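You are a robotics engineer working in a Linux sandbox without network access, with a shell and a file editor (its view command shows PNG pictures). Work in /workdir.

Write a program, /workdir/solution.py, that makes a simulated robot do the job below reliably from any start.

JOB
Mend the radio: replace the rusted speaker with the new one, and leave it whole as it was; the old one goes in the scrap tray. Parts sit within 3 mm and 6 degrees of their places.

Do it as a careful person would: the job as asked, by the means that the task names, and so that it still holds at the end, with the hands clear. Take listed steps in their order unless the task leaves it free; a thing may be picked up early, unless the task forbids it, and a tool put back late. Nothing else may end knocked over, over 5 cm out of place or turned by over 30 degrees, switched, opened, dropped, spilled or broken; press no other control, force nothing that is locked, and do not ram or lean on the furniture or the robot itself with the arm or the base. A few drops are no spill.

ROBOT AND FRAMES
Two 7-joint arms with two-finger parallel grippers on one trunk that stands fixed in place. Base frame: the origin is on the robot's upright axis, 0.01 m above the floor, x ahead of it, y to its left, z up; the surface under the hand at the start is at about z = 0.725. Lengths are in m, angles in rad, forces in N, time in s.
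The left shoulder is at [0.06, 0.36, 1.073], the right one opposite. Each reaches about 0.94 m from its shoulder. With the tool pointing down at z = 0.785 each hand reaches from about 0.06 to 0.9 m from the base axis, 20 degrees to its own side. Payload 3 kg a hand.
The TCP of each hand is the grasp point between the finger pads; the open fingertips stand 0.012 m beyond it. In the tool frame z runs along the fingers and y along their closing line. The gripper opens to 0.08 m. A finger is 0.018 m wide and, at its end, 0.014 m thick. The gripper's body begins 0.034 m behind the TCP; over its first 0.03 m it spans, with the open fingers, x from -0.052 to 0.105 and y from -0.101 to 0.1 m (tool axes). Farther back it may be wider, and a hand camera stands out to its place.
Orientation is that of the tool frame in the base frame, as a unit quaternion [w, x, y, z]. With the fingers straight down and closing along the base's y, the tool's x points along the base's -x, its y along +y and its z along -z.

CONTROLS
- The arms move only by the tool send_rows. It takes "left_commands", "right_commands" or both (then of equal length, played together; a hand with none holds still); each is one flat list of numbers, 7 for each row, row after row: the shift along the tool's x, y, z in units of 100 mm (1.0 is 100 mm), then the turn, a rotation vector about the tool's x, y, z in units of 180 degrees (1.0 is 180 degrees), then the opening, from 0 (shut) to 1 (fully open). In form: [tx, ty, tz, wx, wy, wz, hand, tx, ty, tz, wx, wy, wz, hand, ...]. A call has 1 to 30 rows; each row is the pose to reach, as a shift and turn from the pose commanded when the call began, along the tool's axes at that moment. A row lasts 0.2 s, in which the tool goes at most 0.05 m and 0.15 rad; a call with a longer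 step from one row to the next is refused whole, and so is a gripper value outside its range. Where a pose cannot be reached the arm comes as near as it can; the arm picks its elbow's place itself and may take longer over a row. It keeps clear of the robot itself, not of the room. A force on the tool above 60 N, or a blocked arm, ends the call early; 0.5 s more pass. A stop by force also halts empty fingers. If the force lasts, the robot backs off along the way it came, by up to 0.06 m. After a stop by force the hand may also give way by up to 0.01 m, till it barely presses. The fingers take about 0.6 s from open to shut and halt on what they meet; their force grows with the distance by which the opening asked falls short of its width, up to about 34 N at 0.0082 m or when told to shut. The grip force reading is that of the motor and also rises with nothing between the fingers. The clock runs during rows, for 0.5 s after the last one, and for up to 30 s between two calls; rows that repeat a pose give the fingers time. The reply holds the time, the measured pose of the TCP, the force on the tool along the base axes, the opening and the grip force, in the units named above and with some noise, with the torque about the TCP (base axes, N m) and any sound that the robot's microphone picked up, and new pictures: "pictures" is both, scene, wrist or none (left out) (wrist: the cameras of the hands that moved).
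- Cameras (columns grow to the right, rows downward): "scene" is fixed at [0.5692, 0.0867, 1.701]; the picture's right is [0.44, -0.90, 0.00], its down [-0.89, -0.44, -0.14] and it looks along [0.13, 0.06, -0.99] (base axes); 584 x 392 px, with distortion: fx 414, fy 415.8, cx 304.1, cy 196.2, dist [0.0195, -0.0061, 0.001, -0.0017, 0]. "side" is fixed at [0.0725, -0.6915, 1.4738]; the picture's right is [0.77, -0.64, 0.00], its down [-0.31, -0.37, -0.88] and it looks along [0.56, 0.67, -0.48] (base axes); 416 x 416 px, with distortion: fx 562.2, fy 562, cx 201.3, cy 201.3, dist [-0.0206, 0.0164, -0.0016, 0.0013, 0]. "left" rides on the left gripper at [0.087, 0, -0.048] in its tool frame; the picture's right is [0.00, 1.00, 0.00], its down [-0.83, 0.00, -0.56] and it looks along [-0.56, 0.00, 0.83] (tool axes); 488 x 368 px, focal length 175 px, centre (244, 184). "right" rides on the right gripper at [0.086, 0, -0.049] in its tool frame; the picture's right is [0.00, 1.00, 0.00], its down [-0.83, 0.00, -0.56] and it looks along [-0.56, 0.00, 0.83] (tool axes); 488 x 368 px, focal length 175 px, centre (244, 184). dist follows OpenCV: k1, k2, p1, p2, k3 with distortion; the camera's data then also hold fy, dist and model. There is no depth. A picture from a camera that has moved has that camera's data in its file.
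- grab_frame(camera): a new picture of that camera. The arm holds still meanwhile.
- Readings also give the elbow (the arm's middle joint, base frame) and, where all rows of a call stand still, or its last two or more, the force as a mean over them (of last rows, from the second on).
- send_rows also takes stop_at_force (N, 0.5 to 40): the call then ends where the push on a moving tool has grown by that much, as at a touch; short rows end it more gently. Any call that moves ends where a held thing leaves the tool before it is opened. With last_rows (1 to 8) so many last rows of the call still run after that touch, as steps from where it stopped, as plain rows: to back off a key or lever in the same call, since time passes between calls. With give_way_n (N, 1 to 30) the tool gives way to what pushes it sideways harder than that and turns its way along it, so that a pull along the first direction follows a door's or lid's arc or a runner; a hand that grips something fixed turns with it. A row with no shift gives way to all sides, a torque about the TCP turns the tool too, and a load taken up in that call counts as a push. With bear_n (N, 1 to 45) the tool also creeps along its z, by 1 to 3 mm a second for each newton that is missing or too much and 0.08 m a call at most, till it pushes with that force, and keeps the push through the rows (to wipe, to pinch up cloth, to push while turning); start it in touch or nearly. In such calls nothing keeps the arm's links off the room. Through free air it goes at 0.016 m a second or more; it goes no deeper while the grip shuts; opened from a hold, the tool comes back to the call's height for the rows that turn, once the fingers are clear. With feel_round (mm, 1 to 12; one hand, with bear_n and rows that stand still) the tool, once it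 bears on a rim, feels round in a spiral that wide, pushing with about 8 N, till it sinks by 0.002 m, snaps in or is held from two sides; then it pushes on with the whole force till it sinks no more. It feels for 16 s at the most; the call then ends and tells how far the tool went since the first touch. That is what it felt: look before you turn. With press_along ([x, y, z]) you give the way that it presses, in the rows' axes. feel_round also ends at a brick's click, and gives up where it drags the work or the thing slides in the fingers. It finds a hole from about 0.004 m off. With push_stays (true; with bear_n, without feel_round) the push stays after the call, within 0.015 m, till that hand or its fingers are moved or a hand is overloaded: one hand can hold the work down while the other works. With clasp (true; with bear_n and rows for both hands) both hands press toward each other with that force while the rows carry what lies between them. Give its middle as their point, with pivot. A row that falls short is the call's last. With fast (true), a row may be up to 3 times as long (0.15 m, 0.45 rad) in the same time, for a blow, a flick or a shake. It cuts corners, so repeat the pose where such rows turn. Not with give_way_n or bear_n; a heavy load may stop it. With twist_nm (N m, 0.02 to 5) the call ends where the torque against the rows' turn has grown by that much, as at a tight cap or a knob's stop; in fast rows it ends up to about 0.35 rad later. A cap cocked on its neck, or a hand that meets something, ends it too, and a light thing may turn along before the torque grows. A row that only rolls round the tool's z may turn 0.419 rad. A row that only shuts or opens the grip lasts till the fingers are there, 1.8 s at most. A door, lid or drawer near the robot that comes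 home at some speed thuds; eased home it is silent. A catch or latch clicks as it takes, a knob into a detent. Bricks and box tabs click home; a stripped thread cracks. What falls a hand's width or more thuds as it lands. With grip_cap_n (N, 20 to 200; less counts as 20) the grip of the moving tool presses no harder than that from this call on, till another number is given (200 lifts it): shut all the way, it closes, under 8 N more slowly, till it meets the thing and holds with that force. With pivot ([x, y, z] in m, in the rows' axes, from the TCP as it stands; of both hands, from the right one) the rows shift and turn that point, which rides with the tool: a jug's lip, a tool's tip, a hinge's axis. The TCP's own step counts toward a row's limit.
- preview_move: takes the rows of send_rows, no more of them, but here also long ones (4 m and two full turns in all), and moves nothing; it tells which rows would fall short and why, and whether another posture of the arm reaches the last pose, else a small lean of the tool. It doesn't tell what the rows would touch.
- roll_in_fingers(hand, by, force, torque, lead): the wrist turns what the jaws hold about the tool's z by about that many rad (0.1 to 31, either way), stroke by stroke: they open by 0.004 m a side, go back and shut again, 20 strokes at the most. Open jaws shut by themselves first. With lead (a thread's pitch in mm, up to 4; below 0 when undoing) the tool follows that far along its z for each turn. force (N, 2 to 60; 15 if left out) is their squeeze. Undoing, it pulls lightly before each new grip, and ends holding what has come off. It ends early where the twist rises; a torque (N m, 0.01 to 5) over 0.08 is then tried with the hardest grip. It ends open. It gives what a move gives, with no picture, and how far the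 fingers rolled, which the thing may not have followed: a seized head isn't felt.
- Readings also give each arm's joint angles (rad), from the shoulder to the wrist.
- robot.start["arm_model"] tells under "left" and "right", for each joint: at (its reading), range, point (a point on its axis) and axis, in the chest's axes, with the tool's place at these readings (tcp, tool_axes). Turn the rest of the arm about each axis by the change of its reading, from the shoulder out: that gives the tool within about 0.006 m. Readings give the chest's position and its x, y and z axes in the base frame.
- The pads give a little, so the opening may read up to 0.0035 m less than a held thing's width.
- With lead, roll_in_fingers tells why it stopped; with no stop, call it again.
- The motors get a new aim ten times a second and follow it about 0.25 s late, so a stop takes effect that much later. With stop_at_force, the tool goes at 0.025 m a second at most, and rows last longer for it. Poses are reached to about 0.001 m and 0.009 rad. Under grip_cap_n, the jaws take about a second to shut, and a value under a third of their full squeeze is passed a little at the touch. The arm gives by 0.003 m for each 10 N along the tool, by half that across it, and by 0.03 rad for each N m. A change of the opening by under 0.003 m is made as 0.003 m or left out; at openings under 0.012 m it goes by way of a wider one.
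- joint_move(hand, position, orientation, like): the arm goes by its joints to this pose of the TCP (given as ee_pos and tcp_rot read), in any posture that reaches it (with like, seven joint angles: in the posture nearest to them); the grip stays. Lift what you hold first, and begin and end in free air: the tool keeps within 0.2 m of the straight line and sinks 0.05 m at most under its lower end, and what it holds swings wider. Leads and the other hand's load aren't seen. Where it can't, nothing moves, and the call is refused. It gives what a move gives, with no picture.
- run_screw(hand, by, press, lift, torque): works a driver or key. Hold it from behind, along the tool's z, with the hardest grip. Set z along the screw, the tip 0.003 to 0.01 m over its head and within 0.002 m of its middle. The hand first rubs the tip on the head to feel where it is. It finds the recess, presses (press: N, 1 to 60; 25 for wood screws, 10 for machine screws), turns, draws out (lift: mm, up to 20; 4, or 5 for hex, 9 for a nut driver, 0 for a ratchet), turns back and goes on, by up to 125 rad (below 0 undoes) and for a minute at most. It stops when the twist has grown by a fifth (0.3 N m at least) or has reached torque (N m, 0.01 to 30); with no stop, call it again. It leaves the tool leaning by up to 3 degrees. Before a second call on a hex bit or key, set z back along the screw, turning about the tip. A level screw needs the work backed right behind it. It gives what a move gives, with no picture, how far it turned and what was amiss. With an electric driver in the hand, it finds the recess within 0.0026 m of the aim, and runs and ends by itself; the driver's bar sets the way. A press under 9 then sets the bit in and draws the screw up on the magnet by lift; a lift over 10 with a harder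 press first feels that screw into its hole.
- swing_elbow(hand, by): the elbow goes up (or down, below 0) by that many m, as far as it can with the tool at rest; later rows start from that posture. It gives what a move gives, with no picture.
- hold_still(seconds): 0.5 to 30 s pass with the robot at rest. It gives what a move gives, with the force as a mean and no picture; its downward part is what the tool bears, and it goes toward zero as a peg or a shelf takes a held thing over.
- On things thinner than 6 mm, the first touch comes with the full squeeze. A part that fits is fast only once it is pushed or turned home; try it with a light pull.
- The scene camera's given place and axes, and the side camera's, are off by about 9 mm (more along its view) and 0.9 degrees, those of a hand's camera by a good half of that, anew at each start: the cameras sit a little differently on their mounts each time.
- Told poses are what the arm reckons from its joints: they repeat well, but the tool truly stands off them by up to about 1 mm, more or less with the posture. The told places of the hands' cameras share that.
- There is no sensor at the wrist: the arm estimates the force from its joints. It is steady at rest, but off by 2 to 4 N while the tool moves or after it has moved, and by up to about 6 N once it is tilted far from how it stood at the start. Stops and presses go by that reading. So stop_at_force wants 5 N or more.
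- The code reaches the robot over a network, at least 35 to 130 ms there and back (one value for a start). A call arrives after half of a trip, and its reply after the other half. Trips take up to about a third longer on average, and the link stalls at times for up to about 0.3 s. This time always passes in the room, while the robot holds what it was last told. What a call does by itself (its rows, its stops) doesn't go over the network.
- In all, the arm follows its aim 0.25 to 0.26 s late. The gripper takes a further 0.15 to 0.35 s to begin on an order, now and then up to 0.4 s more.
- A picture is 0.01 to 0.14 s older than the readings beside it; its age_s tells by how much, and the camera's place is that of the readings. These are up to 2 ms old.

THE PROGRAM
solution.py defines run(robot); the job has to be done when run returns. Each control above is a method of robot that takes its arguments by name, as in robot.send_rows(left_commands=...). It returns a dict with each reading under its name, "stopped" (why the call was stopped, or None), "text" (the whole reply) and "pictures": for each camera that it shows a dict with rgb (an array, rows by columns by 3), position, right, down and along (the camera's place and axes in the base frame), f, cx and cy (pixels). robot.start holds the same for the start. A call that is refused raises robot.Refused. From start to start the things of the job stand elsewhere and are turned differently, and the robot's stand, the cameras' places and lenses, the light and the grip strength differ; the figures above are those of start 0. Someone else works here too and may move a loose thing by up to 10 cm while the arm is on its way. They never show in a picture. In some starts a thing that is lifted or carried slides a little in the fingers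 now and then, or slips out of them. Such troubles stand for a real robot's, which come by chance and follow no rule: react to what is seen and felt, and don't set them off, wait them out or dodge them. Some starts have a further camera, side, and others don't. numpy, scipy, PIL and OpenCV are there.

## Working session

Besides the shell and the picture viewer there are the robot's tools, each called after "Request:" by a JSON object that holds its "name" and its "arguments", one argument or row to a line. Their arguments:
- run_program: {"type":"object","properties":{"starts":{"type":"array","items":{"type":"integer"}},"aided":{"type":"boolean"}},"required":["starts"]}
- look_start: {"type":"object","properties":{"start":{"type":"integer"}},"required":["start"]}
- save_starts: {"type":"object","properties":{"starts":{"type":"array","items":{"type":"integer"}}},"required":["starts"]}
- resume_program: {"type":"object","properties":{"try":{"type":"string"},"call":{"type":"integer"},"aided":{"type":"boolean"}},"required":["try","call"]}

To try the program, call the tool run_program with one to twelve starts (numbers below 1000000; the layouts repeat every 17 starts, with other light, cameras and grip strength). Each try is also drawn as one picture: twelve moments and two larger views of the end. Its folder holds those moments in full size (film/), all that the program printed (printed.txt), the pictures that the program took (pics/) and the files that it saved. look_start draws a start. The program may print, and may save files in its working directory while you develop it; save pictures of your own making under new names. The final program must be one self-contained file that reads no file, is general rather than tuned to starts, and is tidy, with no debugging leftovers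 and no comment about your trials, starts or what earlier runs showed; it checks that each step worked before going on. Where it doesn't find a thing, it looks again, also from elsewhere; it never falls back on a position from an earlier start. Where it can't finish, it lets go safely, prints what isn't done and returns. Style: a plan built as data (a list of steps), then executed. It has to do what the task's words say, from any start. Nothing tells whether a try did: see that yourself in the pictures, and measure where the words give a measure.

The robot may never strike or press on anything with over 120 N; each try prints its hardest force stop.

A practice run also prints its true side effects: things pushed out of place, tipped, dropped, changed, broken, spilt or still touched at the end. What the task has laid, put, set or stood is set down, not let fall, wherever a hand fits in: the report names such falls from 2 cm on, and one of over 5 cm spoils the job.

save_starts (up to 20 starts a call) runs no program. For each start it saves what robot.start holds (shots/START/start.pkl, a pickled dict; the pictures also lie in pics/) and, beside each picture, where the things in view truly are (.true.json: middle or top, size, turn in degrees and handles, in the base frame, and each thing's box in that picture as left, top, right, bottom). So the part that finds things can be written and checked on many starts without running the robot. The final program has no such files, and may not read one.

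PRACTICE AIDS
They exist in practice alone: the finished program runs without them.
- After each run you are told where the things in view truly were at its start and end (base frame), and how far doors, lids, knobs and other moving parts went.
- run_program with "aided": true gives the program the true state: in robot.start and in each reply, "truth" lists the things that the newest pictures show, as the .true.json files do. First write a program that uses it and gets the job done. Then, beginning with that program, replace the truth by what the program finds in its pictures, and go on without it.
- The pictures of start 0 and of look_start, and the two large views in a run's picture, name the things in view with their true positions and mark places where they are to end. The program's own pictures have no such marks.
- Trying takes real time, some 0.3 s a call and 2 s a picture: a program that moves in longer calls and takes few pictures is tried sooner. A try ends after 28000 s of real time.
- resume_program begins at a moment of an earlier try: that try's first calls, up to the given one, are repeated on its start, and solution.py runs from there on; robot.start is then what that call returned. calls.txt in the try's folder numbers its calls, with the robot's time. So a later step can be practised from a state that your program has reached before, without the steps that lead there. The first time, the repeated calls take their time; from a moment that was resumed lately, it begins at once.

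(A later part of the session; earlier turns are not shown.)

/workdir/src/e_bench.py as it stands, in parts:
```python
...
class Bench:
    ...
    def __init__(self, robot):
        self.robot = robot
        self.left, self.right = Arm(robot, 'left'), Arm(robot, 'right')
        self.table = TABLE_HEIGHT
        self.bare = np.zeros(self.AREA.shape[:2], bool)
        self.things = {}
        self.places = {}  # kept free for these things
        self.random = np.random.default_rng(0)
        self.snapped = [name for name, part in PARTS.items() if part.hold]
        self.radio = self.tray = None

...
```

```bash
cd /workdir; sed -n 1,340p src/f_job.py
```

```text
# ---------------------------------------------------------------- the job

WRIST = 125  # how far the tool may yaw either way
NUDGES = [(0, 0), (0, 0), (0, 0), (1, 0), (-1, 0), (0, 1), (0, -1), (2, 0), (-2, 0),
          (1, 1), (-1, -1), (1, -1), (-1, 1)]

Hold = namedtuple('Hold', 'arm tool width')  # the tool's pose in the frame of a thing's place


def tool_for(thing, grip, pose=None):
    """The tool's pose for a grip on a thing, as it lies or at another pose."""
    height = grip.floor * thing.scale + 1 + fingertip_depth(grip.lean)
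    place = thing.pose if pose is None else pose
    return place @ at(0, grip.y * thing.scale, height) @ pointing_down(grip.yaw, grip.lean)


def hold_for(arm, thing, grip):
    return Hold(arm, tool_for(thing, grip, np.eye(4)), grip.width * thing.scale)


def laid(thing, most=1):
    """The pose in which a held thing meets a floor: as nearly upright as the hand allows, or less."""
    tool = inv(thing.offset)
    hand = hand_points(thing.carrier.width + 20)
    for share in np.linspace(most, 0, 16):
        pose = between(swing(tool[:3, 2] + 1e-6, (0, 0, -1)), np.eye(4), share)
        pose = at(*-(pose @ thing.middle)[:2, 3] + thing.middle[:2, 3]) @ pose
        lowest = thing.moved_to(pose).points[:, 2].min()
        under = lowest - (carry(pose @ tool, hand)[:, 2] - 4 * (hand[:, 2] < -30)).min()
        if under < 9:
            break
    return raised(pose, max(under, 0) - lowest)


class Job(Bench):
    def __init__(self, robot):
        super().__init__(robot)
        self.first_views = []
        self.misses = Counter()

    # -- choosing places and grips

    def grips_of(self, thing):
        return [RADIO_GRIP] if thing is self.radio else PARTS[thing.name].grips

    def clash(self, tool, opening, obstacles):
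        """How much of a hand would be among the obstacles."""
        points = carry(tool, hand_points(opening))
        heights = obstacles[self.cells(points)]
        return np.maximum(self.table + heights + 4 * (heights > 0) - points[:, 2], 0).sum()

    def free_places(self, thing, holds, near, spare, margin, ignore=(), turn=0):
        """Poses on bare table, nearest first, at which these holds on a thing have the reach and the room."""
        obstacles = self.obstacles(thing, *ignore)
        room = np.minimum(self.room(obstacles == 0), self.room(self.table_top()) - 25)
        yaw = yaw_of(self.things['holder'].pose) + turn
        wrist = wrap(yaw + yaw_of(holds[0].tool))
        yaw += np.clip(wrist, -WRIST, WRIST) - wrist
        footprint = thing.moved_to(at(yaw=yaw)).points[:, :2]
        spots = self.AREA[::2, ::2][room[::2, ::2] > margin]
        spots = spots[room[self.cells(spots[:, None] + footprint)].min(1) > margin]
        obstacles = widen(obstacles, 1)
        for x, y in spots[np.argsort(norm(spots - near, axis=1))]:
            pose = at(x, y, self.table, yaw)
            if all(arm.spare_reach(pose @ tool) > spare and not self.clash(pose @ tool, width + 20, obstacles)
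                   for arm, tool, width in holds):
                yield pose

    def best_place(self, thing, holds, near, ignore=(), turns=(0,)):
        """A free place, well within reach and with room round it if there is one."""
        return next((place for turn in turns for spare, margin in ((70, 24), (45, 22), (25, 20), (12, 10))
                     for place in self.free_places(thing, holds, near, spare, margin, ignore, turn)), None)

    def choose_grip(self, thing):
        """An arm and a grip for a thing: the left hand's plain grip, if that has the reach and the room."""
        if thing.carrier:
            return self.left, self.grips_of(thing)[0]
        turns = sorted(range(-90, 91, 15), key=abs) if thing.shape.round else (0, 180, -180)
        leans = (0,) if thing is self.radio else (0, 10, -10, 17, -20, 22, 27)
        obstacles, options = self.obstacles(thing), []
        for lean, arm, turn, grip in itertools.product(leans, (self.left, self.right), turns, self.grips_of(thing)):
            grip = grip._replace(yaw=grip.yaw + turn, lean=lean)
            tool = tool_for(thing, grip)
            spare = arm.spare_reach(tool)
            if spare > 3 and abs(yaw_of(thing.pose) + grip.yaw) < WRIST:
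                cost = 2 * self.clash(tool, self.opening_for(thing, grip), obstacles) + max(0, 18 - spare)
                options.append((cost, arm, grip))
        if not options:
            raise Trouble(f'no hand can get at the {thing.name}')
        return min(options, key=lambda option: option[0])[1:]

    def opening_for(self, thing, grip):
        width = grip.width * thing.scale
        if thing.shape.round and thing.carrier is self.radio:
            return width / 2 + LEDGE_DISTANCE * thing.scale - 14
        return width + 15

    # -- handling

    def lose(self, thing, why):
        """Gives up on where a loose thing was thought to be."""
        thing.lost = thing.name not in self.snapped
        raise Trouble(why)

    def locate(self, thing, view):
        """Updates a resting thing, and the radio if it lies in that; tells whether it was near its place."""
        outer, before = thing.carrier or thing, thing.pose
        if not self.track(outer, view):
            self.lose(outer, f'the {outer.name} is not where it was')
        if apart(before, thing.pose)[0] > 15:
            return False
        if thing.carrier and thing.name not in self.snapped and not self.track(thing, view, 3):
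            self.lose(thing, f'the {thing.name} is not in its seat')
        return True

    def still_there(self, thing, view):
        others = self.others(thing) + view.hands
        return quality(refine(view, thing, others, thing.pose, (0.7, 0.7, 0.3, 0, 0, 0.5))) > 0.8

    def inspect(self, thing):
        middle = (thing.pose @ at(z=thing.shape.high[2] / 2))[:3, 3]
        if thing.carrier:
            middle = (self.radio.pose @ at(0, 5, 35))[:3, 3]
        return self.locate(thing, self.look_at(self.left, middle, 140, yaw_of(self.radio.pose), 82))

    def poise(self, arm, thing, grip):
        """Brings the open fingertips to just above a thing."""
        side = (0, 0.7, -0.7)[self.misses['grasp', thing.name] % 3]
        depth = (thing.shape.high[2] - grip.floor) * thing.scale + 3
        goal = raised(tool_for(thing, grip), depth) @ at(y=side)
        arm.move(raised(goal, arm.aim[2, 3] - goal[2, 3]))
        if arm.move(goal, step=5, touch=9):
            self.lose(thing, f'the hand met something above the {thing.name}')
        arm.settle(goal, 0.5 if thing.shape.round and thing.carrier else 0.9)
        return depth

    def grasp(self, arm, thing, grip, depth):
        """Lowers the poised fingers round a thing and shuts them; gives its pose in the tool's frame."""
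        goal = tool_for(thing, grip)
        thing.touch()
        if arm.rise(-depth, step=3, touch=7):
            if arm.pose[2, 3] > goal[2, 3] + 2.5:
                self.misses['grasp', thing.name] += 1
                self.lose(thing, f'a finger met something beside the {thing.name}')
            arm.rise(0.7)
        if not arm.shut_on(grip.width * thing.scale, 2.5):
            self.lose(thing, f'the fingers missed the {thing.name}')
        thing.askew = arm is self.right or grip != self.grips_of(thing)[0]
        x, _, z, _, pitch, _ = steps_of(inv(arm.pose) @ goal)
        return motion([x, 0, z, 0, pitch, 0]) @ inv(tool_for(thing, grip, np.eye(4)))

    def lift(self, arm):
        """Draws a held thing straight up, clear of what it lay in."""
        load = carry(inv(arm.pose), self.held_by(arm).points)
        height = self.clearing(arm.pose, load, self.relief(self.standing()))
        arm.rise(max(height - arm.pose[2, 3], 8), step=5, rest=1)

    def pick_up(self, thing):
        for _ in range(4):
            if thing.shape.round:
                thing.put(at(*thing.pose[:3, 3], yaw_of(self.radio.pose)), thing.carrier)
            arm, grip = self.choose_grip(thing)
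            self.stand_by(self.other(arm))
            self.travel(arm, raised(tool_for(thing, grip), 70), self.opening_for(thing, grip))
            if not self.locate(thing, self.look(arm)):
                continue
            depth = self.poise(arm, thing, grip)
            if self.still_there(thing, self.look(arm)):
                thing.carrier, thing.offset = arm, self.grasp(arm, thing, grip, depth)
                return self.lift(arm)
        raise Trouble(f'the {thing.name} keeps moving')

    def fetch(self, thing):
        """Gets a thing squarely into the left hand's plain grip, laying it down in between if need be."""
        for _ in range(4):
            if not isinstance(thing.carrier, Arm):
                self.pick_up(thing)
            if not thing.askew:
                return
            self.park(thing)
        raise Trouble(f'the {thing.name} cannot be gripped squarely')

    def let_go(self, arm, pose, carrier=None):
        thing = self.held_by(arm)
        thing.put(pose, carrier)
        thing.touch()
        arm.open_to(self.opening_for(thing, self.grips_of(thing)[0]) if carrier else arm.width + 16)
        arm.advance(-45, step=8)

    def set_down(self, thing, place, lie):
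        """Puts a held thing down on the table or the tray's floor."""
        arm, goal = thing.carrier, place @ lie @ inv(thing.offset)
        self.travel(arm, raised(goal, HEADROOM + 4))
        arm.rise(-HEADROOM - 11, step=4, touch=7)
        early = arm.pose[2, 3] > goal[2, 3] + 7
        self.let_go(arm, at(*(arm.pose - goal)[:2, 3]) @ place)
        if early:
            self.bare[self.cells(thing.points)] = False
            self.lose(thing, f'the {thing.name} came to rest too high')

    def park(self, thing):
        """Lays a held thing upright on the table where the left hand can take it again."""
        near = self.places.get(thing.name, thing.pose)[:2, 3]
        if tilt_of(thing.offset) < 180 - FROM_BELOW:
            self.hand_over(thing)
        arm, lie = thing.carrier, laid(thing)
        holds = [Hold(arm, lie @ inv(thing.offset), arm.width), hold_for(self.left, thing, self.grips_of(thing)[0])]
        place = self.best_place(thing, holds, near, turns=(0, 45, -45, 90, -90, 135, -135, 180))
        if place is None:
            raise Trouble(f'there is no room for the {thing.name}')
        self.set_down(thing, place, lie)
        if tilt_of(lie) > 5:
            self.inspect(thing)
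        else:
            self.locate(thing, self.look(arm))

    def lower_into(self, thing, place, entry):
        """Lowers a held thing between its guides; tells whether it got down to its place."""
        arm = thing.carrier
        nudge = np.multiply(NUDGES[self.misses['fit', thing.name] % len(NUDGES)], 0.9)
        start = raised(place, entry + 3) @ inv(thing.offset) @ at(*nudge)
        arm.move(raised(start, 8))
        arm.heard = ''
        if not arm.rise(-8, step=4, touch=7):
            arm.settle(start, 0.5)
            arm.rise(place[2, 3] - thing.pose[2, 3] - 1, step=2.5, touch=7)
        self.radio.touch()
        if thing.pose[2, 3] < place[2, 3] + 2.3 or 'snap' in arm.heard:
            return True
        self.misses['fit', thing.name] += 1
        arm.rise(entry + 10, step=5)
        return False

    def bear_down(self, arm, force, until='never'):
        """Presses harder and harder with touching fingers, up to a force or a sound."""
        for _ in range(12):
            if norm(arm.force) > force - 3 or until in arm.heard:
                break
            arm.strain(force)

    def touch_down(self, arm, goal):
        """Sets the fingertips on a surface at about the goal."""
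        if not arm.move(raised(goal, 8), step=5, touch=9):
            arm.settle(raised(goal, 8), 1)
        if not arm.rise(-18, step=3, touch=7) or abs(arm.pose[2, 3] - goal[2, 3]) > 4:
            raise Trouble('the radio is not as high as it should be there')

    def pull_off(self, thing):
        """Undoes a snap fit: one hand holds the radio down, the other pulls the part."""
        radio, snap = self.radio, PARTS[thing.name].snap
        puller, holder = (self.left, self.right)[::1 if snap.puller == 'left' else -1]
        self.inspect(radio)
        self.travel(self.left, raised(self.two_hand_tools(thing, radio.pose)[self.left], 40))
        tools = self.two_hand_tools(thing, radio.pose)
        self.travel(holder, raised(tools[holder], 40), snap.down.width * radio.scale)
        self.travel(puller, raised(tools[puller], 40), self.opening_for(thing, snap.pull))
        self.touch_down(holder, tools[holder])
        offset = self.grasp(puller, thing, snap.pull, self.poise(puller, thing, snap.pull))
        puller.heard = holder.heard = ''
        idle, gripped = puller.force[2], puller.pose
        while 'pop' not in puller.heard + holder.heard:
            pull = idle - puller.force[2]
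            if pull > 48 or puller.pose[2, 3] > gripped[2, 3] + 8:
                puller.move(gripped, step=2)
                raise Trouble(f'the {thing.name} does not come off')
            self.bear_down(holder, min(1.5 * pull + 16, 55))
            puller.strain(idle - pull - 7)
        self.snapped.remove(thing.name)
        radio.shape = self.assembly(self.snapped)
        thing.carrier, thing.offset = puller, offset
        puller.move(raised(gripped, puller.pose[2, 3] - gripped[2, 3]), step=4)
        holder.move(tools[holder], raised(tools[holder], 30), step=6)
        self.stand_by(holder)
        self.lift(puller)

    def two_hand_tools(self, thing, pose):
        """Where each hand goes to pull a part off the radio at that pose."""
        snap = PARTS[thing.name].snap
        puller, holder = (self.left, self.right)[::1 if snap.puller == 'left' else -1]
        gap = (PARTS[thing.name].home[0] + snap.pull.y - snap.down.y) * (1 - thing.scale)
        return {puller: tool_for(thing, snap.pull, pose @ self.home(thing.name)),
                holder: tool_for(self.radio, snap.down, pose @ at(y=-gap))}

    def press_home(self, thing):
        """Presses a part that rests on its catch until it snaps in."""
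        arm, part = self.left, PARTS[thing.name]
        y = 0 if thing.name != 'clip' else part.grips[0].y
        top = 1e3 - cast(np.array([0, y, 1e3]), np.array([[0, 0, -1]]), [Thing(part.shape, np.eye(4))])[0][0]
        goal = tool_for(thing, Grip(y, top, 0, -90, 0))
        self.travel(arm, raised(goal, 40), 0)
        self.touch_down(arm, goal)
        self.bear_down(arm, 54, until='snap')
        arm.rise(50, step=6)
        thing.touch()

    # -- things that have fallen or been moved

    def surroundings(self, thing):
        things = [*self.standing(thing), Thing(FITTINGS, self.radio.pose, self.radio.scale)]
        return [other for other in things if apart(other.pose, thing.pose)[0] < other.radius + thing.radius + 120]

    def choose_pinch(self, thing):
        """An arm and a pinch for a thing that lies anyhow, or None; after a miss, likely another one."""
        unknown = self.obstacles(*self.things.values())
        jitter = 3 * self.misses['pinch', thing.name]
        options = [(pinch.cost + 6 * (arm is self.right) + jitter * self.random.normal(), arm, pinch)
                   for pinch in pinches(thing, self.surroundings(thing), self.table)
                   for arm in (self.left, self.right) if abs(yaw_of(pinch.tool)) < WRIST
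                   and min(arm.spare_reach(pinch.tool @ at(z=back)) for back in (0, -55)) > 8]
        return next(((arm, pinch) for _, arm, pinch in sorted(options, key=lambda option: option[0])
                     if not self.clash(pinch.tool, pinch.opening, unknown)), None)

    def close_on(self, arm, thing, pinch):
        """Slides the open fingers round a thing and takes it."""
        near = pinch.tool @ at(z=-3)
        if arm.move(near, step=5, touch=8):
            arm.advance(-50, step=8)
            raise Trouble(f'the hand met something on its way to the {thing.name}')
        arm.settle(near, 0.7)
        if arm.advance(pinch.depth + 3, step=3, touch=7):
            arm.advance(-0.7)
        if not arm.shut_on(pinch.width, 6):
            arm.advance(-50, step=8)
            raise Trouble(f'the fingers missed the {thing.name}')
        offset = inv(arm.pose) @ thing.pose
        thing.carrier, thing.offset = arm, at(y=(inv(pinch.tool) @ arm.pose)[1, 3]) @ offset
        thing.lost, thing.askew = False, True

    def drag_free(self, thing):
        """With the fingertips on its top, draws a thing away from what stands higher round it."""
        arm, middle = self.left, (thing.pose @ thing.middle)[:3, 3]
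        higher = cv2.GaussianBlur(np.float32(self.obstacles(thing) > middle[2] - self.table + 3), (0, 0), 3)
        near = norm(self.AREA - middle[:2], axis=2) < 19
        shift = at(*self.AREA[near][higher[near].argmin()] - middle[:2])
        steps = np.array(list(itertools.product(*[range(-16, 17, 4)] * 2, range(-120, 121, 15), (0, 20, -20))))
        tools = np.array([at(*middle + (x, y, 0)) @ pointing_down(yaw, lean) for x, y, yaw, lean in steps])
        own = free_travel(tools, hand_points(0), [thing])
        room = np.minimum(*(free_travel(ends, hand_points(0), self.surroundings(thing), 1.2) - own
                            for ends in (tools, shift @ tools)))
        cost = norm(steps * (1, 1, 0.02, 0.4), axis=1) - 5 * np.minimum(room, 2) + 999 * (arm.spare_reach(tools) < 8)
```

```bash
cd /workdir; sed -n 341,700p src/f_job.py
```

```text
        self.travel(arm, tools[cost.argmin()] @ at(z=own[cost.argmin()] - 50), 0)
        if arm.advance(60, step=5, touch=6):
            arm.move(shift @ arm.aim, step=3, touch=14)
        arm.rise(60, step=8)

    def hand_over(self, thing):
        """Rights a thing that is held upside down by passing it to the other hand."""
        giver = thing.carrier
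        taker, held = self.other(giver), inv(thing.offset)
        meeting = at(*self.radio.pose[:2, 3], self.table + 190)
        facing = {arm: meeting @ motion([0, 0, 0, -90 * arm.sign, 0, 0]) for arm in (giver, taker)}

        def cost(option):
            pinch, pose = option
            return pinch.cost + 0.2 * max(apart(facing[arm] @ pointing_down(), pose @ tool)[1]
                                          for arm, tool in ((giver, held), (taker, pinch.tool)))

        ways = pinches(thing.moved_to(np.eye(4)), giver.hand(held), -100)[:30]
        if not ways:
            raise Trouble(f'the {thing.name} cannot be handed over')
        poses = facing[taker] @ lattice(None, None, None, None, None, (180, 15))
        pinch, pose = min(itertools.product(ways, poses), key=cost)
        pinch = pinch._replace(tool=pose @ pinch.tool)
        self.clear_hands()
        giver.move(pose @ held @ at(z=-100), pose @ held, step=30)
        giver.settle(pose @ held, 0.7)
        taker.move(pinch.tool @ at(z=-140), pinch.tool @ at(z=-35), opening=pinch.opening)
        try:
            self.close_on(taker, thing, pinch)
            giver.open_to(giver.width + 16)
        finally:
            giver.advance(-140, step=15)
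        self.clear_hands()

    def in_tray(self, thing):
        points = carry(inv(self.tray.pose), thing.points)
        return (not thing.carrier and np.all(np.abs(points[:, :2]) < self.tray.shape.high[:2])
                and points[:, 2].mean() < TRAY_RIM)

    def rests_well(self, thing):
        """Tells whether a thing that was found lies upright on the table or in its seat, and notes that."""
        seat = self.things['holder'].pose if thing is self.radio else self.radio.pose @ self.home(thing.name)
        x, y, z, *_ = steps_of(inv(seat) @ thing.pose)
        turn = 0 if thing.shape.round else wrap(yaw_of(thing.pose) - yaw_of(seat))
        lowest, highest = np.sort(carry(thing.frame, thing.shape.corner * (1, 1, 0))[:, 2])[[0, -1]]
        if highest - lowest < 2.5 and np.all(np.abs([x, y, z, turn]) < (2.2, 2.2, 3, 3)):
            thing.put(level(thing.pose, seat[2, 3]), None if thing is self.radio else self.radio)
        elif thing.pose[2, 2] > 0 and highest < self.table + 4:
            thing.put(level(thing.pose, self.table))
        else:
            return thing.name == 'old speaker' and self.in_tray(thing)
        return True

    def retrieve(self, thing, overviews=()):
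        """Finds a lost thing and, unless it rests well, takes it as it lies and lays it on the table."""
        for _ in range(4):
            self.find(thing, overviews)
            if self.rests_well(thing):
                thing.lost = False
                return
            if thing is self.radio:
                tool = tool_for(thing, RADIO_GRIP) @ at(z=-14)
                way = self.left, Pinch(0, tool, RADIO_GRIP.width * thing.scale, 80, 14)
            else:
                way = self.choose_pinch(thing)
            if way:
                arm, pinch = way
                self.misses['pinch', thing.name] += 1
                self.stand_by(self.other(arm))
                self.travel(arm, pinch.tool @ at(z=-55), pinch.opening)
                self.close_on(arm, thing, pinch)
                self.lift(arm)
                return None if thing.name == 'old speaker' else self.park(thing)
            self.drag_free(thing)
            overviews = ()
        raise Trouble(f'no hand can get at the {thing.name}')

    def gather(self):
        """Gets back whatever is lost, with empty hands."""
        for thing in self.things.values():
            if thing.lost:
                self.empty_hands()
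                self.retrieve(thing)

    def empty_hands(self):
        for arm in (self.left, self.right):
            if self.held_by(arm):
                self.park(self.held_by(arm))

    # -- the steps of the plan

    def survey(self):
        """Finds the radio, the tray, the new speaker and the free parts of the table."""
        self.stand_by(self.right)
        self.look(self.left)
        self.look(self.right)
        self.things = {}
        views = list(self.lookouts())
        self.measure_table()
        self.things['radio'] = self.radio = radio = self.find_radio(views)
        self.first_views = self.measure_radio([(-70, 62), (0, 60), (0, 88)])
        self.things['holder'] = Thing(HOLDER, radio.pose, radio.scale, 'holder')
        for name, part in PARTS.items():
            self.things[name] = Thing(part.shape, self.home(name), radio.scale, name)
            self.things[name].carrier = radio
        if not any(self.spot_tray(view) for view in views):
            raise Trouble('the scrap tray is not to be seen')
        self.things['new speaker'].put(at(z=self.table))
        self.retrieve(self.things['new speaker'], views)

    def choose_places(self):
        """Keeps a place for the radio where both hands reach it, and one for the battery."""
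        radio, battery, speaker = (self.things[name] for name in ('radio', 'battery', 'new speaker'))
        on_radio = [hold_for(self.right, radio, PARTS[name].snap.down) for name in ('clip', 'chassis')]
        on_radio.append(hold_for(self.left, radio, RADIO_GRIP))
        on_battery = [hold_for(self.right, battery, PARTS['battery'].snap.pull),
                      hold_for(self.left, battery, PARTS['battery'].grips[0])]
        spots = self.free_places(radio, on_radio, radio.pose[:2, 3], 45, 28, [speaker])
        for place, ignore in itertools.product(itertools.islice(spots, 0, 40, 4), ([], [speaker])):
            self.places = {'radio': place}
            beside = self.best_place(battery, on_battery, place[:2, 3], ignore)
            if beside is not None:
                self.places['battery'] = beside
                return
        raise Trouble('there is no room to work on the table')

    def make_handy(self, name):
        """Moves a loose part that is in the way, or that the left hand can't take plainly."""
        thing = self.things[name]
        if not thing.carrier:
            crowded = widen(self.obstacles(thing), 3)[self.cells(thing.points)].any()
            kept, self.places = self.places, {}
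            arm, grip = self.choose_grip(thing)
            try:
                if crowded or arm is self.right or grip.lean:
                    self.pick_up(thing)
            finally:
                self.places = kept
        if thing.carrier:
            self.park(thing)

    def radio_to_work_place(self):
        radio = self.radio
        if not radio.carrier and max(apart(radio.pose, self.places['radio'])) > 12:
            self.pick_up(radio)
        if radio.carrier:
            self.set_down(radio, self.places['radio'], laid(radio))
            self.locate(radio, self.look(self.left))

    def measure_again(self):
        """Views of the radio from all sides give a better size for it and its parts."""
        radio, holder = self.radio, self.things['holder']
        self.measure_radio([(-90, 60), (0, 88), (0, 50), (70, 62)])
        for name in PARTS:
            thing = self.things[name]
            thing.scale, thing.sightings = radio.scale, []
            if thing.carrier:
                thing.offset = self.home(name)
        at_first = radio.moved_to(holder.pose)
        for view in self.first_views:
            self.track(at_first, view, 3)
        holder.scale = radio.scale
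        holder.put(at_first.pose)

    def take_out(self, name):
        thing = self.things[name]
        if name in self.snapped:
            self.pull_off(thing)
        elif thing.carrier is self.radio:
            self.pick_up(thing)
        if thing.carrier:
            self.park(thing)
        self.places.pop(name, None)

    def scrap(self, name):
        thing, arm = self.things[name], self.left
        if self.in_tray(thing):
            return
        if thing.carrier is not arm:
            self.fetch(thing)
        lie = laid(thing, most=0)
        floor = at(z=self.table + TRAY_FLOOR, yaw=-yaw_of(lie @ inv(thing.offset)))
        self.travel(arm, at(*self.tray.pose[:2, 3], TRAY_RIM + 10) @ floor @ lie @ inv(thing.offset))
        self.locate_tray(self.look(arm))
        self.set_down(thing, at(*self.tray.pose[:2, 3]) @ floor, lie)
        view = self.look(arm)
        self.locate_tray(view)
        self.locate(thing, view)
        if not self.in_tray(thing):
            self.lose(thing, f'the {name} is not in the tray')

    def seat(self, name):
        """Where a part is to go: its place in the radio, shifted with the part that it fits over."""
        part, shift = PARTS[name], (0, 0)
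        if part.hugs:
            shift = np.clip((self.things[part.base].offset - self.home(part.base))[:2, 3], -1.3, 1.3)
        return self.radio.pose @ at(*shift) @ self.home(name)

    def insert(self, thing):
        part, radio, arm = PARTS[thing.name], self.radio, self.left
        for tries in range(1, 7):
            self.fetch(thing)
            height = max((62 - part.home[1]) * radio.scale, 20) + 6
            self.travel(arm, raised(self.seat(thing.name), height) @ inv(thing.offset))
            view = self.look(arm)
            self.track_held(arm, view)
            if self.locate(radio, view) and not thing.askew:
                if part.hugs and tries > 1:
                    self.things[part.base].sightings = []
                    self.track(self.things[part.base], view, 2)
                if self.lower_into(thing, self.seat(thing.name), part.entry * radio.scale):
                    return self.let_go(arm, self.seat(thing.name), radio)
                thing.askew = tries % 2 == 0
        if part.base:
            self.things[part.base].lost = True
        raise Trouble(f'the {thing.name} does not go in')

    def put_in(self, name):
        thing, part, arm = self.things[name], PARTS[name], self.left
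        if part.base:
            self.put_in(part.base)
        arm.heard = ''
        if thing.carrier is not self.radio:
            self.insert(thing)
            if not (self.inspect(thing) or self.inspect(thing)):
                raise Trouble('the radio keeps moving')
        if part.snap and name not in self.snapped:
            if 'snap' not in arm.heard:
                self.press_home(thing)
            if 'snap' not in arm.heard:
                raise Trouble(f'the {name} does not snap in')
            self.snapped.append(name)
            thing.offset, self.radio.shape = self.home(name), self.assembly(self.snapped)

    def radio_to_holder(self):
        radio, arm, place = self.radio, self.left, self.things['holder'].pose
        for tries in range(1, 7):
            if not radio.carrier and max(apart(radio.pose, place)) < 3:
                return
            self.fetch(radio)
            self.travel(arm, raised(place, 14 + HEADROOM) @ inv(radio.offset))
            self.track_held(arm, self.look(arm))
            if radio.askew:
                continue
            if self.lower_into(radio, place, 14 * radio.scale):
                self.let_go(arm, place)
                self.inspect(radio)
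            radio.askew = tries % 2 == 0
        raise Trouble('the radio does not go into its holder')

    def clear_hands(self):
        for arm in (self.right, self.left):
            self.stand_by(arm)

    def let_go_of_all(self):
        """Lowers whatever is held until it rests, and leaves it there."""
        for arm in (self.left, self.right):
            if self.held_by(arm):
                arm.rise(self.table - arm.aim[2, 3], step=5, touch=7)
                self.let_go(arm, self.held_by(arm).pose)

    def recover(self):
        """After trouble: notes what has left the fingers, and gets empty hands clear."""
        empty = [arm for arm in (self.left, self.right) if arm.load is None or not self.held_by(arm)]
        for arm in empty:
            thing = self.held_by(arm)
            if thing:
                thing.put(thing.pose)
                thing.lost = True
                self.radio.touch()
        for arm in empty:
            if arm.load is not None:
                arm.open_to(arm.width + 6)
        for arm in empty:
            arm.rise(np.clip(self.table + 120 - arm.aim[2, 3], 0, 80), step=10)


STACK = ['clip', 'battery', 'chassis', 'can', 'board', 'ring']
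PLAN = [
    (Job.survey,),
    (Job.choose_places,),
    (Job.make_handy, 'new speaker'),
    (Job.radio_to_work_place,),
    (Job.measure_again,),
    *[(Job.take_out, name) for name in STACK],
    (Job.scrap, 'old speaker'),
    (Job.put_in, 'new speaker'),
    *[(Job.put_in, name) for name in reversed(STACK)],
    (Job.radio_to_holder,),
    (Job.clear_hands,),
]


def describe(step):
    return ' '.join([step[0].__name__.replace('_', ' '), *step[1:]])


def attempt(job, step, tries=8):
    """Does a step, mending what goes wrong on the way; tells whether that worked."""
    for count in range(tries):
        try:
            if count:
                job.recover()
                job.gather()
            step[0](job, *step[1:])
            return True
        except (Trouble, job.robot.Refused) as trouble:
            print(f'{describe(step)}: {trouble}')
    return False


def give_up(job):
    for action in (job.recover, job.empty_hands, job.recover, job.let_go_of_all, job.clear_hands):
        with suppress(Trouble, job.robot.Refused):
            action()


def run(robot):
    job = Job(robot)
    for index, step in enumerate(PLAN):
        if not attempt(job, step):
            give_up(job)
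            print('Not done: ' + ', '.join(map(describe, PLAN[index:])))
            return
    print('The radio is mended.')
```

```bash
cd /workdir; cat dev/log.py; cat dev/t6.py dev/t6.sh mkdev.sh dev/ed.py
```

```text
# ================= development instrumentation =================
import pickle as _pk, time as _tm, traceback as _tb, builtins as _bi, sys as _sys
Arm.push=property(lambda a:a.force[2])
np.set_printoptions(precision=2,suppress=True,linewidth=200)
_S=dict(job=None,n=0,calls=0,truth={},t=0,depth=0,short=[])
_LOG=open('log.txt','w')
def _p(*a): _bi.print('%4d %s'%(_S['calls'],' '*_S['depth']),*a,file=_LOG,flush=True)
def print(*a): _p('!!',*a); _bi.print('[%d]'%_S['calls'],*[str(x)[:150] for x in a])
def _f(p): s=steps_of(p); return '(%.1f %.1f %.1f y%.1f t%.1f)'%(*s[:3],yaw_of(p),min(tilt_of(p),180-tilt_of(p)))
_TN={'radio':'radio housing','clip':'belt clip','battery':'flat battery pack','chassis':'radio chassis','can':'shield can','board':'circuit board','ring':'retainer','old speaker':'d speaker','new speaker':'new speaker','tray':'scrap tray'}
def _true(thing,pose=None):
    t=[v for k,v in _S['truth'].items() if k.endswith(_TN.get(thing.name,'?'))]
    if not t: return ''
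    t=t[0]; pose=thing.pose if pose is None else pose; sh=HOUSING if thing.name=='radio' else thing.shape
    c=carry(pose,((sh.low+sh.high)/2*thing.scale)[None])[0]
    return 'TRUE d%s yaw%+.1f tilt %s'%((c-np.array(t['centre'])*1000).round(1),0 if sh.round else wrap(yaw_of(pose)-t.get('yaw',0)-90,180),t.get('tilt'))
class _Robot:
    def __init__(s,r): s.r=r; s.start=r.start; s.Refused=r.Refused
    def __getattr__(s,k):
        def f(**kw):
            rep=getattr(s.r,k)(**kw); _S['calls']+=1
            if k=='grab_frame':
                _S['pic']=rep['pictures'][kw['camera']]; tr=rep.get('truth') or []
                _S['truth']={t['name']:t for t in (tr.get('things') if isinstance(tr,dict) else tr) if 'centre' in t}
            else:
                _S['t']=rep.get('time',_S['t'])
                ex=[l for l in rep['text'].split('\n') if not l.startswith(('time','left_','right_','chest','left joints','right joints','stops so far')) and 'as much as was asked;' not in l]
                if ex: _p('   text:',ex)
            return rep
        return f
def _wrap(cls,name,after=None,before=None):
    f=getattr(cls,name)
    def g(self,*a,**k):
        ctx=before(self,*a,**k) if before else None
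        _S['depth']+=1
        try: r=f(self,*a,**k)
        finally: _S['depth']-=1
        if after: after(self,r,ctx,*a,**k)
        return r
    g.__name__=name; setattr(cls,name,g)
def _state(job):
    key=lambda c:None if c is None else getattr(c,'side',None) or c.name
    return dict(table=job.table,bare=np.packbits(job.bare),snapped=list(job.snapped),places=dict(job.places),
      things={n:dict(solids=[tuple(s) for s in t.shape.solids],offset=t.offset,pose=t.pose,scale=t.scale,carrier=key(t.carrier),lost=t.lost,extra=dict(askew=t.askew)) for n,t in job.things.items()},
      arms={a.side:dict(pose=a.pose,aim=a.aim,width=a.width,opening=a.opening,load=a.load,lens=a.lens and dict(vars(a.lens))) for a in (job.left,job.right)})
def _look(job,view,ctx,arm):
    _S['n']+=1; view.n=_S['n']; pic={k:v for k,v in _S['pic'].items()}
    pic['rgb']=cv2.imencode('.png',pic['rgb'])[1]
    _pk.dump(dict(pic=pic,side=arm.side,truth=_S['truth'],state=_state(job),call=_S['calls']),open('v%03d.pkl'%view.n,'wb'))
_wrap(Bench,'look',_look)
_refine=refine
def refine(*a,**k):
    r=_refine(*a,**k); _S.setdefault('m',[]).append(r); return r
def _q(): m=_S.pop('m',[]); return ' '.join('e%.2f c%.2f'%(r.edges,r.colours) for r in m[-2:])
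def _b(job,thing,*a,**k): _S['m']=[]; return thing.pose
def _single(p0):
    m=_S.get('m'); return steps_of(inv(p0)@m[0].pose)[[0,1,2,5]] if m else ''
_wrap(Bench,'track',lambda job,r,p0,thing,view,*a,**k:_p('track v%d'%view.n,thing.name,r,_f(thing.pose),'single',_single(p0),'joint',steps_of(inv(p0)@thing.pose)[[0,1,5]],_q(),_true(thing)),_b)
def _bh(job,arm,view): _S['m']=[]; _S['v']=view.n; return job.held_by(arm).offset
_wrap(Bench,'track_held',lambda job,r,o,arm,view:_p('held v%d'%view.n,job.held_by(arm).name,'wide',steps_of(inv(view.tool)@_S['m'][1].pose@inv(o))[[0,2,4]],'SLID' if job.held_by(arm).askew else '','used',steps_of(job.held_by(arm).offset@inv(o)),_q(),_true(job.held_by(arm))),_bh)
_wrap(Bench,'find',lambda job,r,c,thing,*a:_p('found',thing.name,_f(thing.pose),_true(thing)),_b)
_wrap(Search,'polish',lambda s,r,c,*a:_S['lies'].append(r))
def _lie(s,r,c,near):
    L=sorted(_S['lies'],key=lambda l:-l.credit)
    if not L: return _p('lie v%d'%_S['n'],s.thing.name,'no places')
    b=L[0]; alt=next((o for o in L if o.pose[:3,2]@b.pose[:3,2]<0.9 or norm(o.pose[:3,3]-b.pose[:3,3])>6),Lie(0,0,np.eye(4)))
    _p('lie v%d'%_S['n'],s.thing.name,r is not None,'c%.2f e%.2f tilt %.0f'%(*b[:2],tilt_of(b.pose)),'at',(inv(s.bench.radio.pose)@b.pose@s.thing.middle)[:3,3].round(),'alt c%.2f t%.0f'%(alt[0],tilt_of(alt.pose)),_true(s.thing,b.pose))
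_wrap(Search,'best_lie',_lie,lambda *a:_S.update(lies=[]))
_wrap(Job,'rests_well',lambda job,r,c,thing:_p('rests',thing.name,r,bool(thing.carrier)))
_wrap(Job,'close_on',lambda job,r,c,arm,thing,p:_p('pinched w%.1f'%arm.width,steps_of(inv(p.tool)@arm.pose)[:3]),lambda job,arm,thing,p:_p('PINCH',arm.side,thing.name,'cost %.0f'%p.cost,_f(p.tool),'w%.1f o%.1f d%.1f'%p[2:]))
_wrap(Job,'drag_free',before=lambda job,thing:print('DRAG',thing.name))
_wrap(Job,'hand_over',before=lambda job,thing:print('HANDOVER',thing.name))
_wrap(Job,'set_down',before=lambda job,thing,place,lie:tilt_of(lie)>1 and _p('LAID tilt %.0f'%tilt_of(lie),_f(place@lie@inv(thing.offset))))
_wrap(Bench,'locate_tray',before=lambda job,view:_p('tray score %.2f'%view.colour_score(inv(view.camera)@job.tray.frame,patches(job.tray,view.eye,job.others(job.tray)+view.hands))))
_wrap(Bench,'find_radio',lambda job,r,c,views:_p('find_radio v%d'%_S['n'],_f(r.pose),r.scale,'best %.2f'%max(m.edges+m.colours for m in _S['m']),_true(r)))
_wrap(Job,'choose_places',lambda job,r,c:_p('PLACES',*[k+_f(p) for k,p in job.places.items()]))
_wrap(Bench,'spot_tray',lambda job,r,c,view:_p('spot_tray v%d'%view.n,r and (_f(job.tray.pose),job.tray.shape.high,_true(job.tray))))
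_wrap(Bench,'measure_lens',lambda job,r,c,arm,pic:_p('lens',arm.side,steps_of(arm.lens.error),arm.lens.white))
_wrap(Bench,'measure_radio',lambda job,r,c,*a:_p('radio',_f(job.radio.pose),'s %.4f'%job.radio.scale,'lens',steps_of(job.left.lens.error),_true(job.radio)))
_wrap(Arm,'settle',lambda arm,r,c,goal,*a,**k:_p('settle',arm.side,_S['calls']-c,steps_of(inv(arm.pose)@goal),'aim',steps_of(inv(arm.pose)@arm.aim),'spare %.0f'%arm.spare_reach(goal)),lambda *a,**k:_S['calls'])
_wrap(Job,'grasp',lambda job,r,c,arm,thing,grip,*a,**k:_p('grasp',thing.name,arm.side,tuple(grip),'dw %.1f'%(arm.width-grip.width*thing.scale),'off',steps_of(inv(arm.pose)@tool_for(thing,grip))[:3]))
_wrap(Job,'let_go',before=lambda job,arm,pose,*a,**k:_p('let_go',job.held_by(arm).name,_f(pose),'held at',steps_of(inv(pose)@job.held_by(arm).pose),'push %.1f'%arm.push))
_wrap(Job,'lower_into',lambda job,r,c,thing,place,*a,**k:(_p if r else print)('lower_into',thing.name,r,'touch at',steps_of(inv(place)@_S['touch']@thing.offset)))
_MV=open('moves.txt','w')
def _sent(arm,r,c,poses,touch):
    _S.update(touch=arm.pose) if touch else _S.update(least=min(_S.get('least',0),arm.push))
    _bi.print(_S['calls'],arm.side,_sys._getframe(4).f_code.co_name,len(poses),touch,r,'aim',_f(arm.aim),'pose',_f(arm.pose),'F %.0f %.0f %.1f w %.1f'%(*arm.force,arm.width),file=_MV,flush=True)
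_wrap(Arm,'send',_sent)
_wrap(Job,'still_there',lambda job,r,c,thing,view:(_p if r else print)('still v%d'%view.n,thing.name,r,_q(),_true(thing)),_b)
_wrap(Job,'touch_down',lambda job,r,c,arm,goal,*a,**k:_p('touch_down',arm.side,'dz %.1f'%(arm.pose[2,3]-goal[2,3]+1)))
_wrap(Job,'bear_down',lambda job,r,c,arm,*a,**k:k and _p('bear_down',arm.side,'%.1f'%arm.push,arm.heard))
_wrap(Bench,'measure_table',lambda job,r,c:_p('TABLE %.1f'%job.table,_f(job.left.pose),[t['foot_top_z'][0] for k,t in _S['truth'].items() if k=='new speaker']))
_wrap(Job,'pull_off',lambda job,r,c,thing:_p('POP',thing.name,'%.1f'%_S['least']),lambda *a:_S.update(least=0))
PLAN=[(getattr(Job,s[0].__name__),*s[1:]) for s in PLAN]
_attempt=attempt
def attempt(job,step,*a,**k):
    _S['job']=job; _p('== STEP',describe(step),'t=%.0f'%_S['t'],'real %.0f'%(_tm.time()-_S['t0']),'cpu %.0f'%_tm.process_time())
    _pk.dump(_state(job),open('s%03d.pkl'%_S['calls'],'wb'))
    return _attempt(job,step,*a,**k)
_run=run
def run(robot):
    _S['t0']=_tm.time()
    try: _run(_Robot(robot))
    except Exception: _p(_tb.format_exc()); _bi.print(_tb.format_exc()[-700:])
    _bi.print('calls',_S['calls'],'pics',_S['n'],'sim %.0f real %.0f'%(_S['t'],_tm.time()-_S['t0']))
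from drops import *
import time
LI=[]; _pol=Search.polish
def pol(*a): r=_pol(*a); LI.append(r); return r
Search.polish=pol
def f(p): return '(y%.0f t%.0f)'%(yaw_of(p),180-tilt_of(p))
if __name__=='__main__':
    prev={}
    for run,name,n in DROPS:
        if str(run[1]) not in sys.argv[1:]: continue
        job,_=moment(run,n); views=[moment(run,k)[1] for k in (n-2,n-1,n)]
        for (r,k),p in prev.items():
            if r==run: job.things[k].put(p); job.things[k].lost=False
        thing=job.things[name]; t=true_of(views[1],name); c=np.array(t['centre'])*1000
        t0=time.time(); LI.clear(); s=Search(job,thing,views); ok=s.best_lie(thing.pose[:3,3]) is not None
        L=sorted(LI,key=lambda l:-l.credit); b=L[0]; pose=b.pose@thing.middle
        alt=next((o for o in L if o.pose[:3,2]@pose[:3,2]<0.9 or norm(o.pose[:3,3]-b.pose[:3,3])>6 or not thing.shape.round and name!='can' and o.pose[:3,1]@pose[:3,1]<0.9),Lie(0,0,np.eye(4)))
        print(run[1],name,'' if ok else 'NONE','c%.2f/%.2f'%(b[0],alt[0]),'d%.1f'%norm(pose[:3,3]-c),'t%.0f/%d'%(tilt_of(pose),t['tilt']),end=' | ')
        prev[run,name]=b.pose; thing.put(b.pose); t0=time.time()
        way=job.choose_pinch(thing)
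        if way:
            arm,p=way; arm.pose=p.tool@at(z=p.depth); arm.width=p.width; thing.put(b.pose,arm); lie=laid(thing)
            print(arm.side[0],'%.0f'%p.cost,f(p.tool),'w%.0f o%.0f d%.1f'%p[2:],end=' ')
            if tilt_of(thing.offset)<180-FROM_BELOW:
                q=pinches(thing.moved_to(np.eye(4)),arm.hand(inv(thing.offset)),-100)[:1]; print('HO',[('%.0f'%p.cost,f(p.tool),'w%.0f o%.0f d%.1f'%p[2:]) for p in q],end=' ')
            else: print('lie t%.0f z%.1f'%(tilt_of(lie),thing.moved_to(lie).points[:,2].min()),f(lie@inv(thing.offset)),end=' ')
            thing.put(b.pose)
        print('rests' if job.rests_well(thing) else '','%.0fs'%(time.time()-t0),flush=True)
        if norm(pose[:3,3]-c)>2.5 or abs(tilt_of(pose)-t['tilt'])>6:
            tr=thing.moved_to(b.pose); save('/workdir/tmp/bad_%d_%s.png'%(run[1],name[:3]),pack([overlay(v,[(inv(v.camera)@tr.frame,outline(tr,v.eye,job.others(thing)+v.hands))],3)[:250,:250] for v in views]))
cd /workdir/dev; rm -f ../tmp/bad_*; export OMP_NUM_THREADS=1 OPENBLAS_NUM_THREADS=1; (python3 t6.py 120 121 134 > ../tmp/o1 2>&1 & python3 t6.py 128 129 > ../tmp/o2 2>&1; wait); cat ../tmp/o1 ../tmp/o2 | sed 's/  */ /g; s/ top [0-9.]*//; s/ 0s / /'| grep -E "${1:-.}"
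python3 -c "
from vis import *
f=sorted(glob.glob('/workdir/tmp/bad_*')); print([x[17:-4] for x in f]); cv2.imwrite('/workdir/tmp/a.png',pack([cv2.imread(x) for x in f],1900))"
#!/bin/bash
cd /workdir; cat src/[a-z]_*.py dev/log.py "$@" > solution.py; python3 -m py_compile solution.py
import re
def sub(f,old,new):
    p='/workdir/'+(f if '/' in f else 'src/'+f+'.py'); s=open(p).read()
    assert s.count(old)==1,(s.count(old),old[:80]); open(p,'w').write(s.replace(old,new))
def fn(f,name,new):
    """replace a whole function or method by new text"""
    p='/workdir/src/'+f+'.py'; L=open(p).read().split('\n')
    idx=[i for i,l in enumerate(L) if re.match(r'\s*def %s\('%name,l)]; assert len(idx)==1,(name,idx)
    i=idx[0]; ind=len(L[i])-len(L[i].lstrip()); j=i+1
    while j<len(L) and (not L[j].strip() or len(L[j])-len(L[j].lstrip())>ind): j+=1
    k=j
    while not L[j-1].strip(): j-=1
    if new.strip(): L[i:j]=new.strip('\n').split('\n')
    else: L[i:k]=[]
    open(p,'w').write('\n'.join(L))
```

```bash
cd /workdir; sed -i 's/if part.hold\]/if part.snap]/' src/e_bench.py; cat dev/vis.py | head -60; cat dev/drops.py; time bash dev/t6.sh
```

```text
import sys; sys.path.insert(0,'/workdir')
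from tools import *
for f in sorted(glob.glob('/workdir/src/[a-z]_*.py')): exec(compile(open(f).read(),f,'exec'))
exec(open('/workdir/dev/restore.py').read())
np.set_printoptions(precision=2,suppress=True,linewidth=190)
def overlay(view,items,k=3,crop=True,gamma=0.75,pad=12):
    """items: (to_camera, outline)"""
    im=(255*np.clip(view.rgb/230.,0,1)**gamma).astype(np.uint8); im=up(im,k); allp=[]
    for fr,e in items:
        if not len(e.points): continue
        px,n=view.trace(fr,e); gap,cl=view.nearest_edges(px,n,2); allp.append(px[view.inside(px)])
        for p,g,c,w in zip(px,gap,cl,e.weights):
            col=(255,0,255) if c<0.3 else (0,255,0) if abs(g)<0.4 else (255,255,0) if abs(g)<0.9 else (255,0,0)
            q=((p+0.5)*k-0.5)*16
            if np.abs(q).max()<1e6: cv2.circle(im,(int(q[0]),int(q[1])),22 if w==1 else 14,col,-1,cv2.LINE_AA,4)
    if crop and allp and len(np.concatenate(allp)):
        a=np.concatenate(allp); lo=np.maximum(a.min(0)-pad,0)*k; hi=(a.max(0)+pad)*k
        im=im[int(lo[1]):int(hi[1]),int(lo[0]):int(hi[0])]
    return flip(im)
def show(view,things,k=3,**kw):
    return overlay(view,[(inv(view.camera)@t.frame,outline(t,view.eye,view.hands+[o for o in things if o is not t])) for t in things],k,**kw)
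def pack(ims,W=1500):
    rows=[];cur=[];w=0
    for i in ims:
        if w+i.shape[1]>W and cur: rows.append(cur);cur=[];w=0
        cur.append(i);w+=i.shape[1]+4
    rows.append(cur)
    H=sum(max(i.shape[0] for i in r)+4 for r in rows); Wm=max(sum(i.shape[1]+4 for i in r) for r in rows)
    G=np.zeros((H,Wm,3),np.uint8);y=0
    for r in rows:
        x=0
        for i in r: G[y:y+i.shape[0],x:x+i.shape[1]]=i; x+=i.shape[1]+4
        y+=max(i.shape[0] for i in r)+4
    return G
class _Fake: start=start(0)
def moment(run,n):
    """job and view as they were at picture n of a run"""
    d=pk(run,'v%03d'%n); job=_restore(Job(_Fake),d['state']); pic=dict(d['pic']); pic['rgb']=cv2.imdecode(pic['rgb'],1)
    arm=getattr(job,d['side']); view=View(pic,arm.lens); other=job.right if arm is job.left else job.left
    view.hands=arm.hand(view.tool)+other.hand(other.pose); view.width=arm.width; view.truth=d['truth']; view.arm=arm; view.n=n; view.call=d['call']
    return job,view
def nviews(run): return len(glob.glob(rundir(run)+'/v*.pkl'))
restore=_restore
from vis import *
import re
TN={'radio':'radio housing','clip':'belt clip','battery':'flat battery pack','chassis':'radio chassis','can':'shield can','board':'circuit board','ring':'retainer','old speaker':'d speaker','new speaker':'new speaker','tray':'scrap tray'}
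def true_of(view,name):
    t=[x for k,x in view.truth.items() if k.endswith(TN[name])]; return t[0] if t else None
DROPS=[((30,s),name,int(n)) for s in (120,121,128,129,134) for name,n in re.findall(r'DROP ([a-z ]+) (\d+) ',open(rundir((30,s))+'/log.txt').read())]
if __name__=='__main__':
    ims=[]
    for run,name,n in DROPS:
        t=true_of(moment(run,n-1)[1],name)
        if t['tilt']<10: continue
        row=[]
        for k in (n-2,n-1,n):
            job,v=moment(run,k); c=v.project(np.array([t['centre']])*1000)[0]
            r=36 if name in('can','ring','old speaker','new speaker') else 72
            im=cv2.getRectSubPix(v.rgb,(2*r,2*r),tuple(map(float,c))); row.append(flip(cv2.resize((255*np.clip(im/230,0,1)**.75).astype(np.uint8),(160,160),interpolation=cv2.INTER_CUBIC)))
        im=np.hstack(row); cv2.putText(im,'%d %s %d'%(run[1],name,t['tilt']),(2,12),0,.45,(255,255,0),1); ims.append(im)
    save('/workdir/tmp/a.png',pack(ims,1950))
120 clip c0.62/0.35 d1.2 t0/0 | l 5 (y-44 t0) w19 o33 d7.5 lie t0 z0.0 (y-180 t0) rests 0s
120 battery c0.62/0.57 d1.2 t0/0 | l 5 (y40 t0) w53 o67 d9.0 lie t0 z0.0 (y90 t0) rests 0s
120 chassis c0.74/0.54 d0.8 t0/0 | l 5 (y-5 t0) w34 o48 d9.0 lie t0 z0.0 (y0 t0) 0s
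120 can c1.23/0.82 d1.0 t170/180 | l 50 (y-77 t9) w25 o34 d4.1 HO [('5', '(y-0 t0)', 'w31 o45 d9.0')] 0s
120 board c0.84/0.46 d0.4 t0/0 | l 6 (y-2 t0) w26 o40 d7.2 lie t0 z0.0 (y0 t0) rests 0s
120 ring c0.75/0.28 d1.0 t0/0 | 1s
120 old speaker c0.75/0.48 d0.8 t180/180 | 1s
120 new speaker c0.84/0.66 d0.9 t0/0 | l 6 (y12 t0) w20 o34 d7.1 lie t0 z0.0 (y165 t0) 1s
121 clip c0.59/0.39 d1.3 t169/169 | l 46 (y-9 t0) w25 o39 d9.0 HO [('5', '(y-0 t0)', 'w20 o34 d8.0')] 0s
121 battery c0.74/0.64 d1.3 t0/0 | l 5 (y79 t0) w56 o70 d9.0 lie t0 z0.0 (y90 t0) rests 0s
121 chassis c0.70/0.49 d1.4 t0/0 | l 5 (y-10 t0) w36 o50 d9.0 lie t0 z0.0 (y0 t0) 1s
121 can c0.94/0.43 d0.8 t3/0 | l 5 (y-100 t3) w27 o41 d8.0 lie t0 z0.0 (y90 t1) rests 0s
121 board c1.06/0.69 d0.7 t0/0 | l 5 (y3 t0) w28 o42 d7.7 lie t0 z0.0 (y0 t0) rests 0s
121 ring c0.75/0.45 d0.7 t0/0 | 1s
121 old speaker c0.69/0.59 d1.0 t0/0 | l 24 (y122 t0) w21 o26 d4.4 lie t0 z0.0 (y-60 t0) 1s
121 new speaker c0.70/0.59 d1.4 t0/0 | 1s
134 clip c0.47/0.16 d2.0 t0/0 | l 5 (y69 t0) w19 o33 d7.8 lie t0 z0.0 (y0 t0) rests 0s
134 battery c0.80/0.72 d1.3 t0/0 | l 5 (y-98 t0) w55 o69 d9.0 lie t0 z0.0 (y-90 t0) rests 0s
134 chassis c0.68/0.45 d1.2 t12/13 | l 5 (y5 t3) w35 o49 d9.0 lie t0 z0.0 (y0 t11) 0s
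134 can c0.81/0.56 d1.0 t90/90 | l 19 (y-2 t35) w32 o46 d9.0 lie t0 z5.7 (y-180 t55) 0s
134 board c1.02/0.74 d0.5 t0/0 | l 5 (y-98 t0) w21 o35 d7.5 lie t0 z0.0 (y-90 t0) 0s
134 ring c0.55/0.21 d2.2 t56/58 | 1s
134 old speaker c0.69/0.55 d0.9 t0/0 | l 6 (y94 t0) w21 o35 d7.3 lie t0 z0.0 (y-30 t0) rests 1s
134 new speaker c0.69/0.44 d0.9 t168/165 | 1s
128 clip c0.63/0.53 d0.4 t175/175 | l 43 (y124 t1) w26 o40 d7.6 HO [('5', '(y-0 t0)', 'w20 o34 d8.1')] 0s
128 battery c0.71/0.63 d0.9 t0/0 | l 5 (y-99 t0) w57 o71 d9.0 lie t0 z0.0 (y-90 t0) rests 0s
128 chassis c0.69/0.52 d1.1 t10/12 | l 6 (y-30 t4) w36 o50 d9.0 lie t0 z0.0 (y-0 t9) 1s
128 can c0.31/0.28 d6.4 t48/90 | 0s
128 board c0.47/0.31 d0.9 t26/26 | l 8 (y17 t0) w28 o42 d6.6 lie t0 z0.0 (y-0 t26) 0s
128 ring c0.73/0.31 d0.7 t0/0 | l 16 (y-37 t0) w29 o34 d6.9 lie t0 z0.0 (y120 t0) 1s
128 old speaker c0.57/0.35 d1.4 t180/166 | 1s
128 new speaker c0.64/0.55 d0.5 t16/17 | 1s
129 clip c0.42/0.23 d0.8 t180/180 | 0s
129 battery c0.77/0.70 d0.9 t1/0 | l 7 (y-120 t12) w55 o69 d9.0 lie t0 z0.0 (y-90 t12) rests 0s
129 chassis c0.70/0.52 d0.6 t4/4 | l 6 (y-8 t4) w35 o49 d9.0 lie t0 z0.0 (y-0 t1) 0s
129 can c1.06/0.73 d0.5 t180/180 | l 35 (y-87 t0) w32 o46 d9.0 HO [('5', '(y-90 t0)', 'w26 o40 d9.0')] 0s
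129 board c1.02/0.77 d0.8 t0/0 | l 5 (y65 t0) w21 o35 d7.5 lie t0 z0.0 (y90 t0) 0s
129 ring c0.81/0.31 d0.4 t180/177 | 1s
129 old speaker c0.87/0.64 d0.6 t180/180 | 1s
129 new speaker NONE c0.22/0.17 d0.6 t140/138 | 1s
['120_can', '128_can', '128_old']
real	2m9.484s
user	3m55.591s
sys	0m0.674s
```

```bash
cd /workdir; ./mkdev.sh; pip list 2>/dev/null | grep -i -E "flake|lint|pycode"; cat lg.sh
```

```text
#!/bin/bash
# lg.sh run start pattern
grep -E "$3" /workdir/runs/$(printf %03d $1)_start$2/log.txt | sed 's/single \[[^]]*\] //; s/used \[[^]]*\] //; s/aim \[[^]]*\] //; s/  */ /g; s/ t0.0)/)/g; s/ tilt 0$//' | cut -c1-${4:-180}
```

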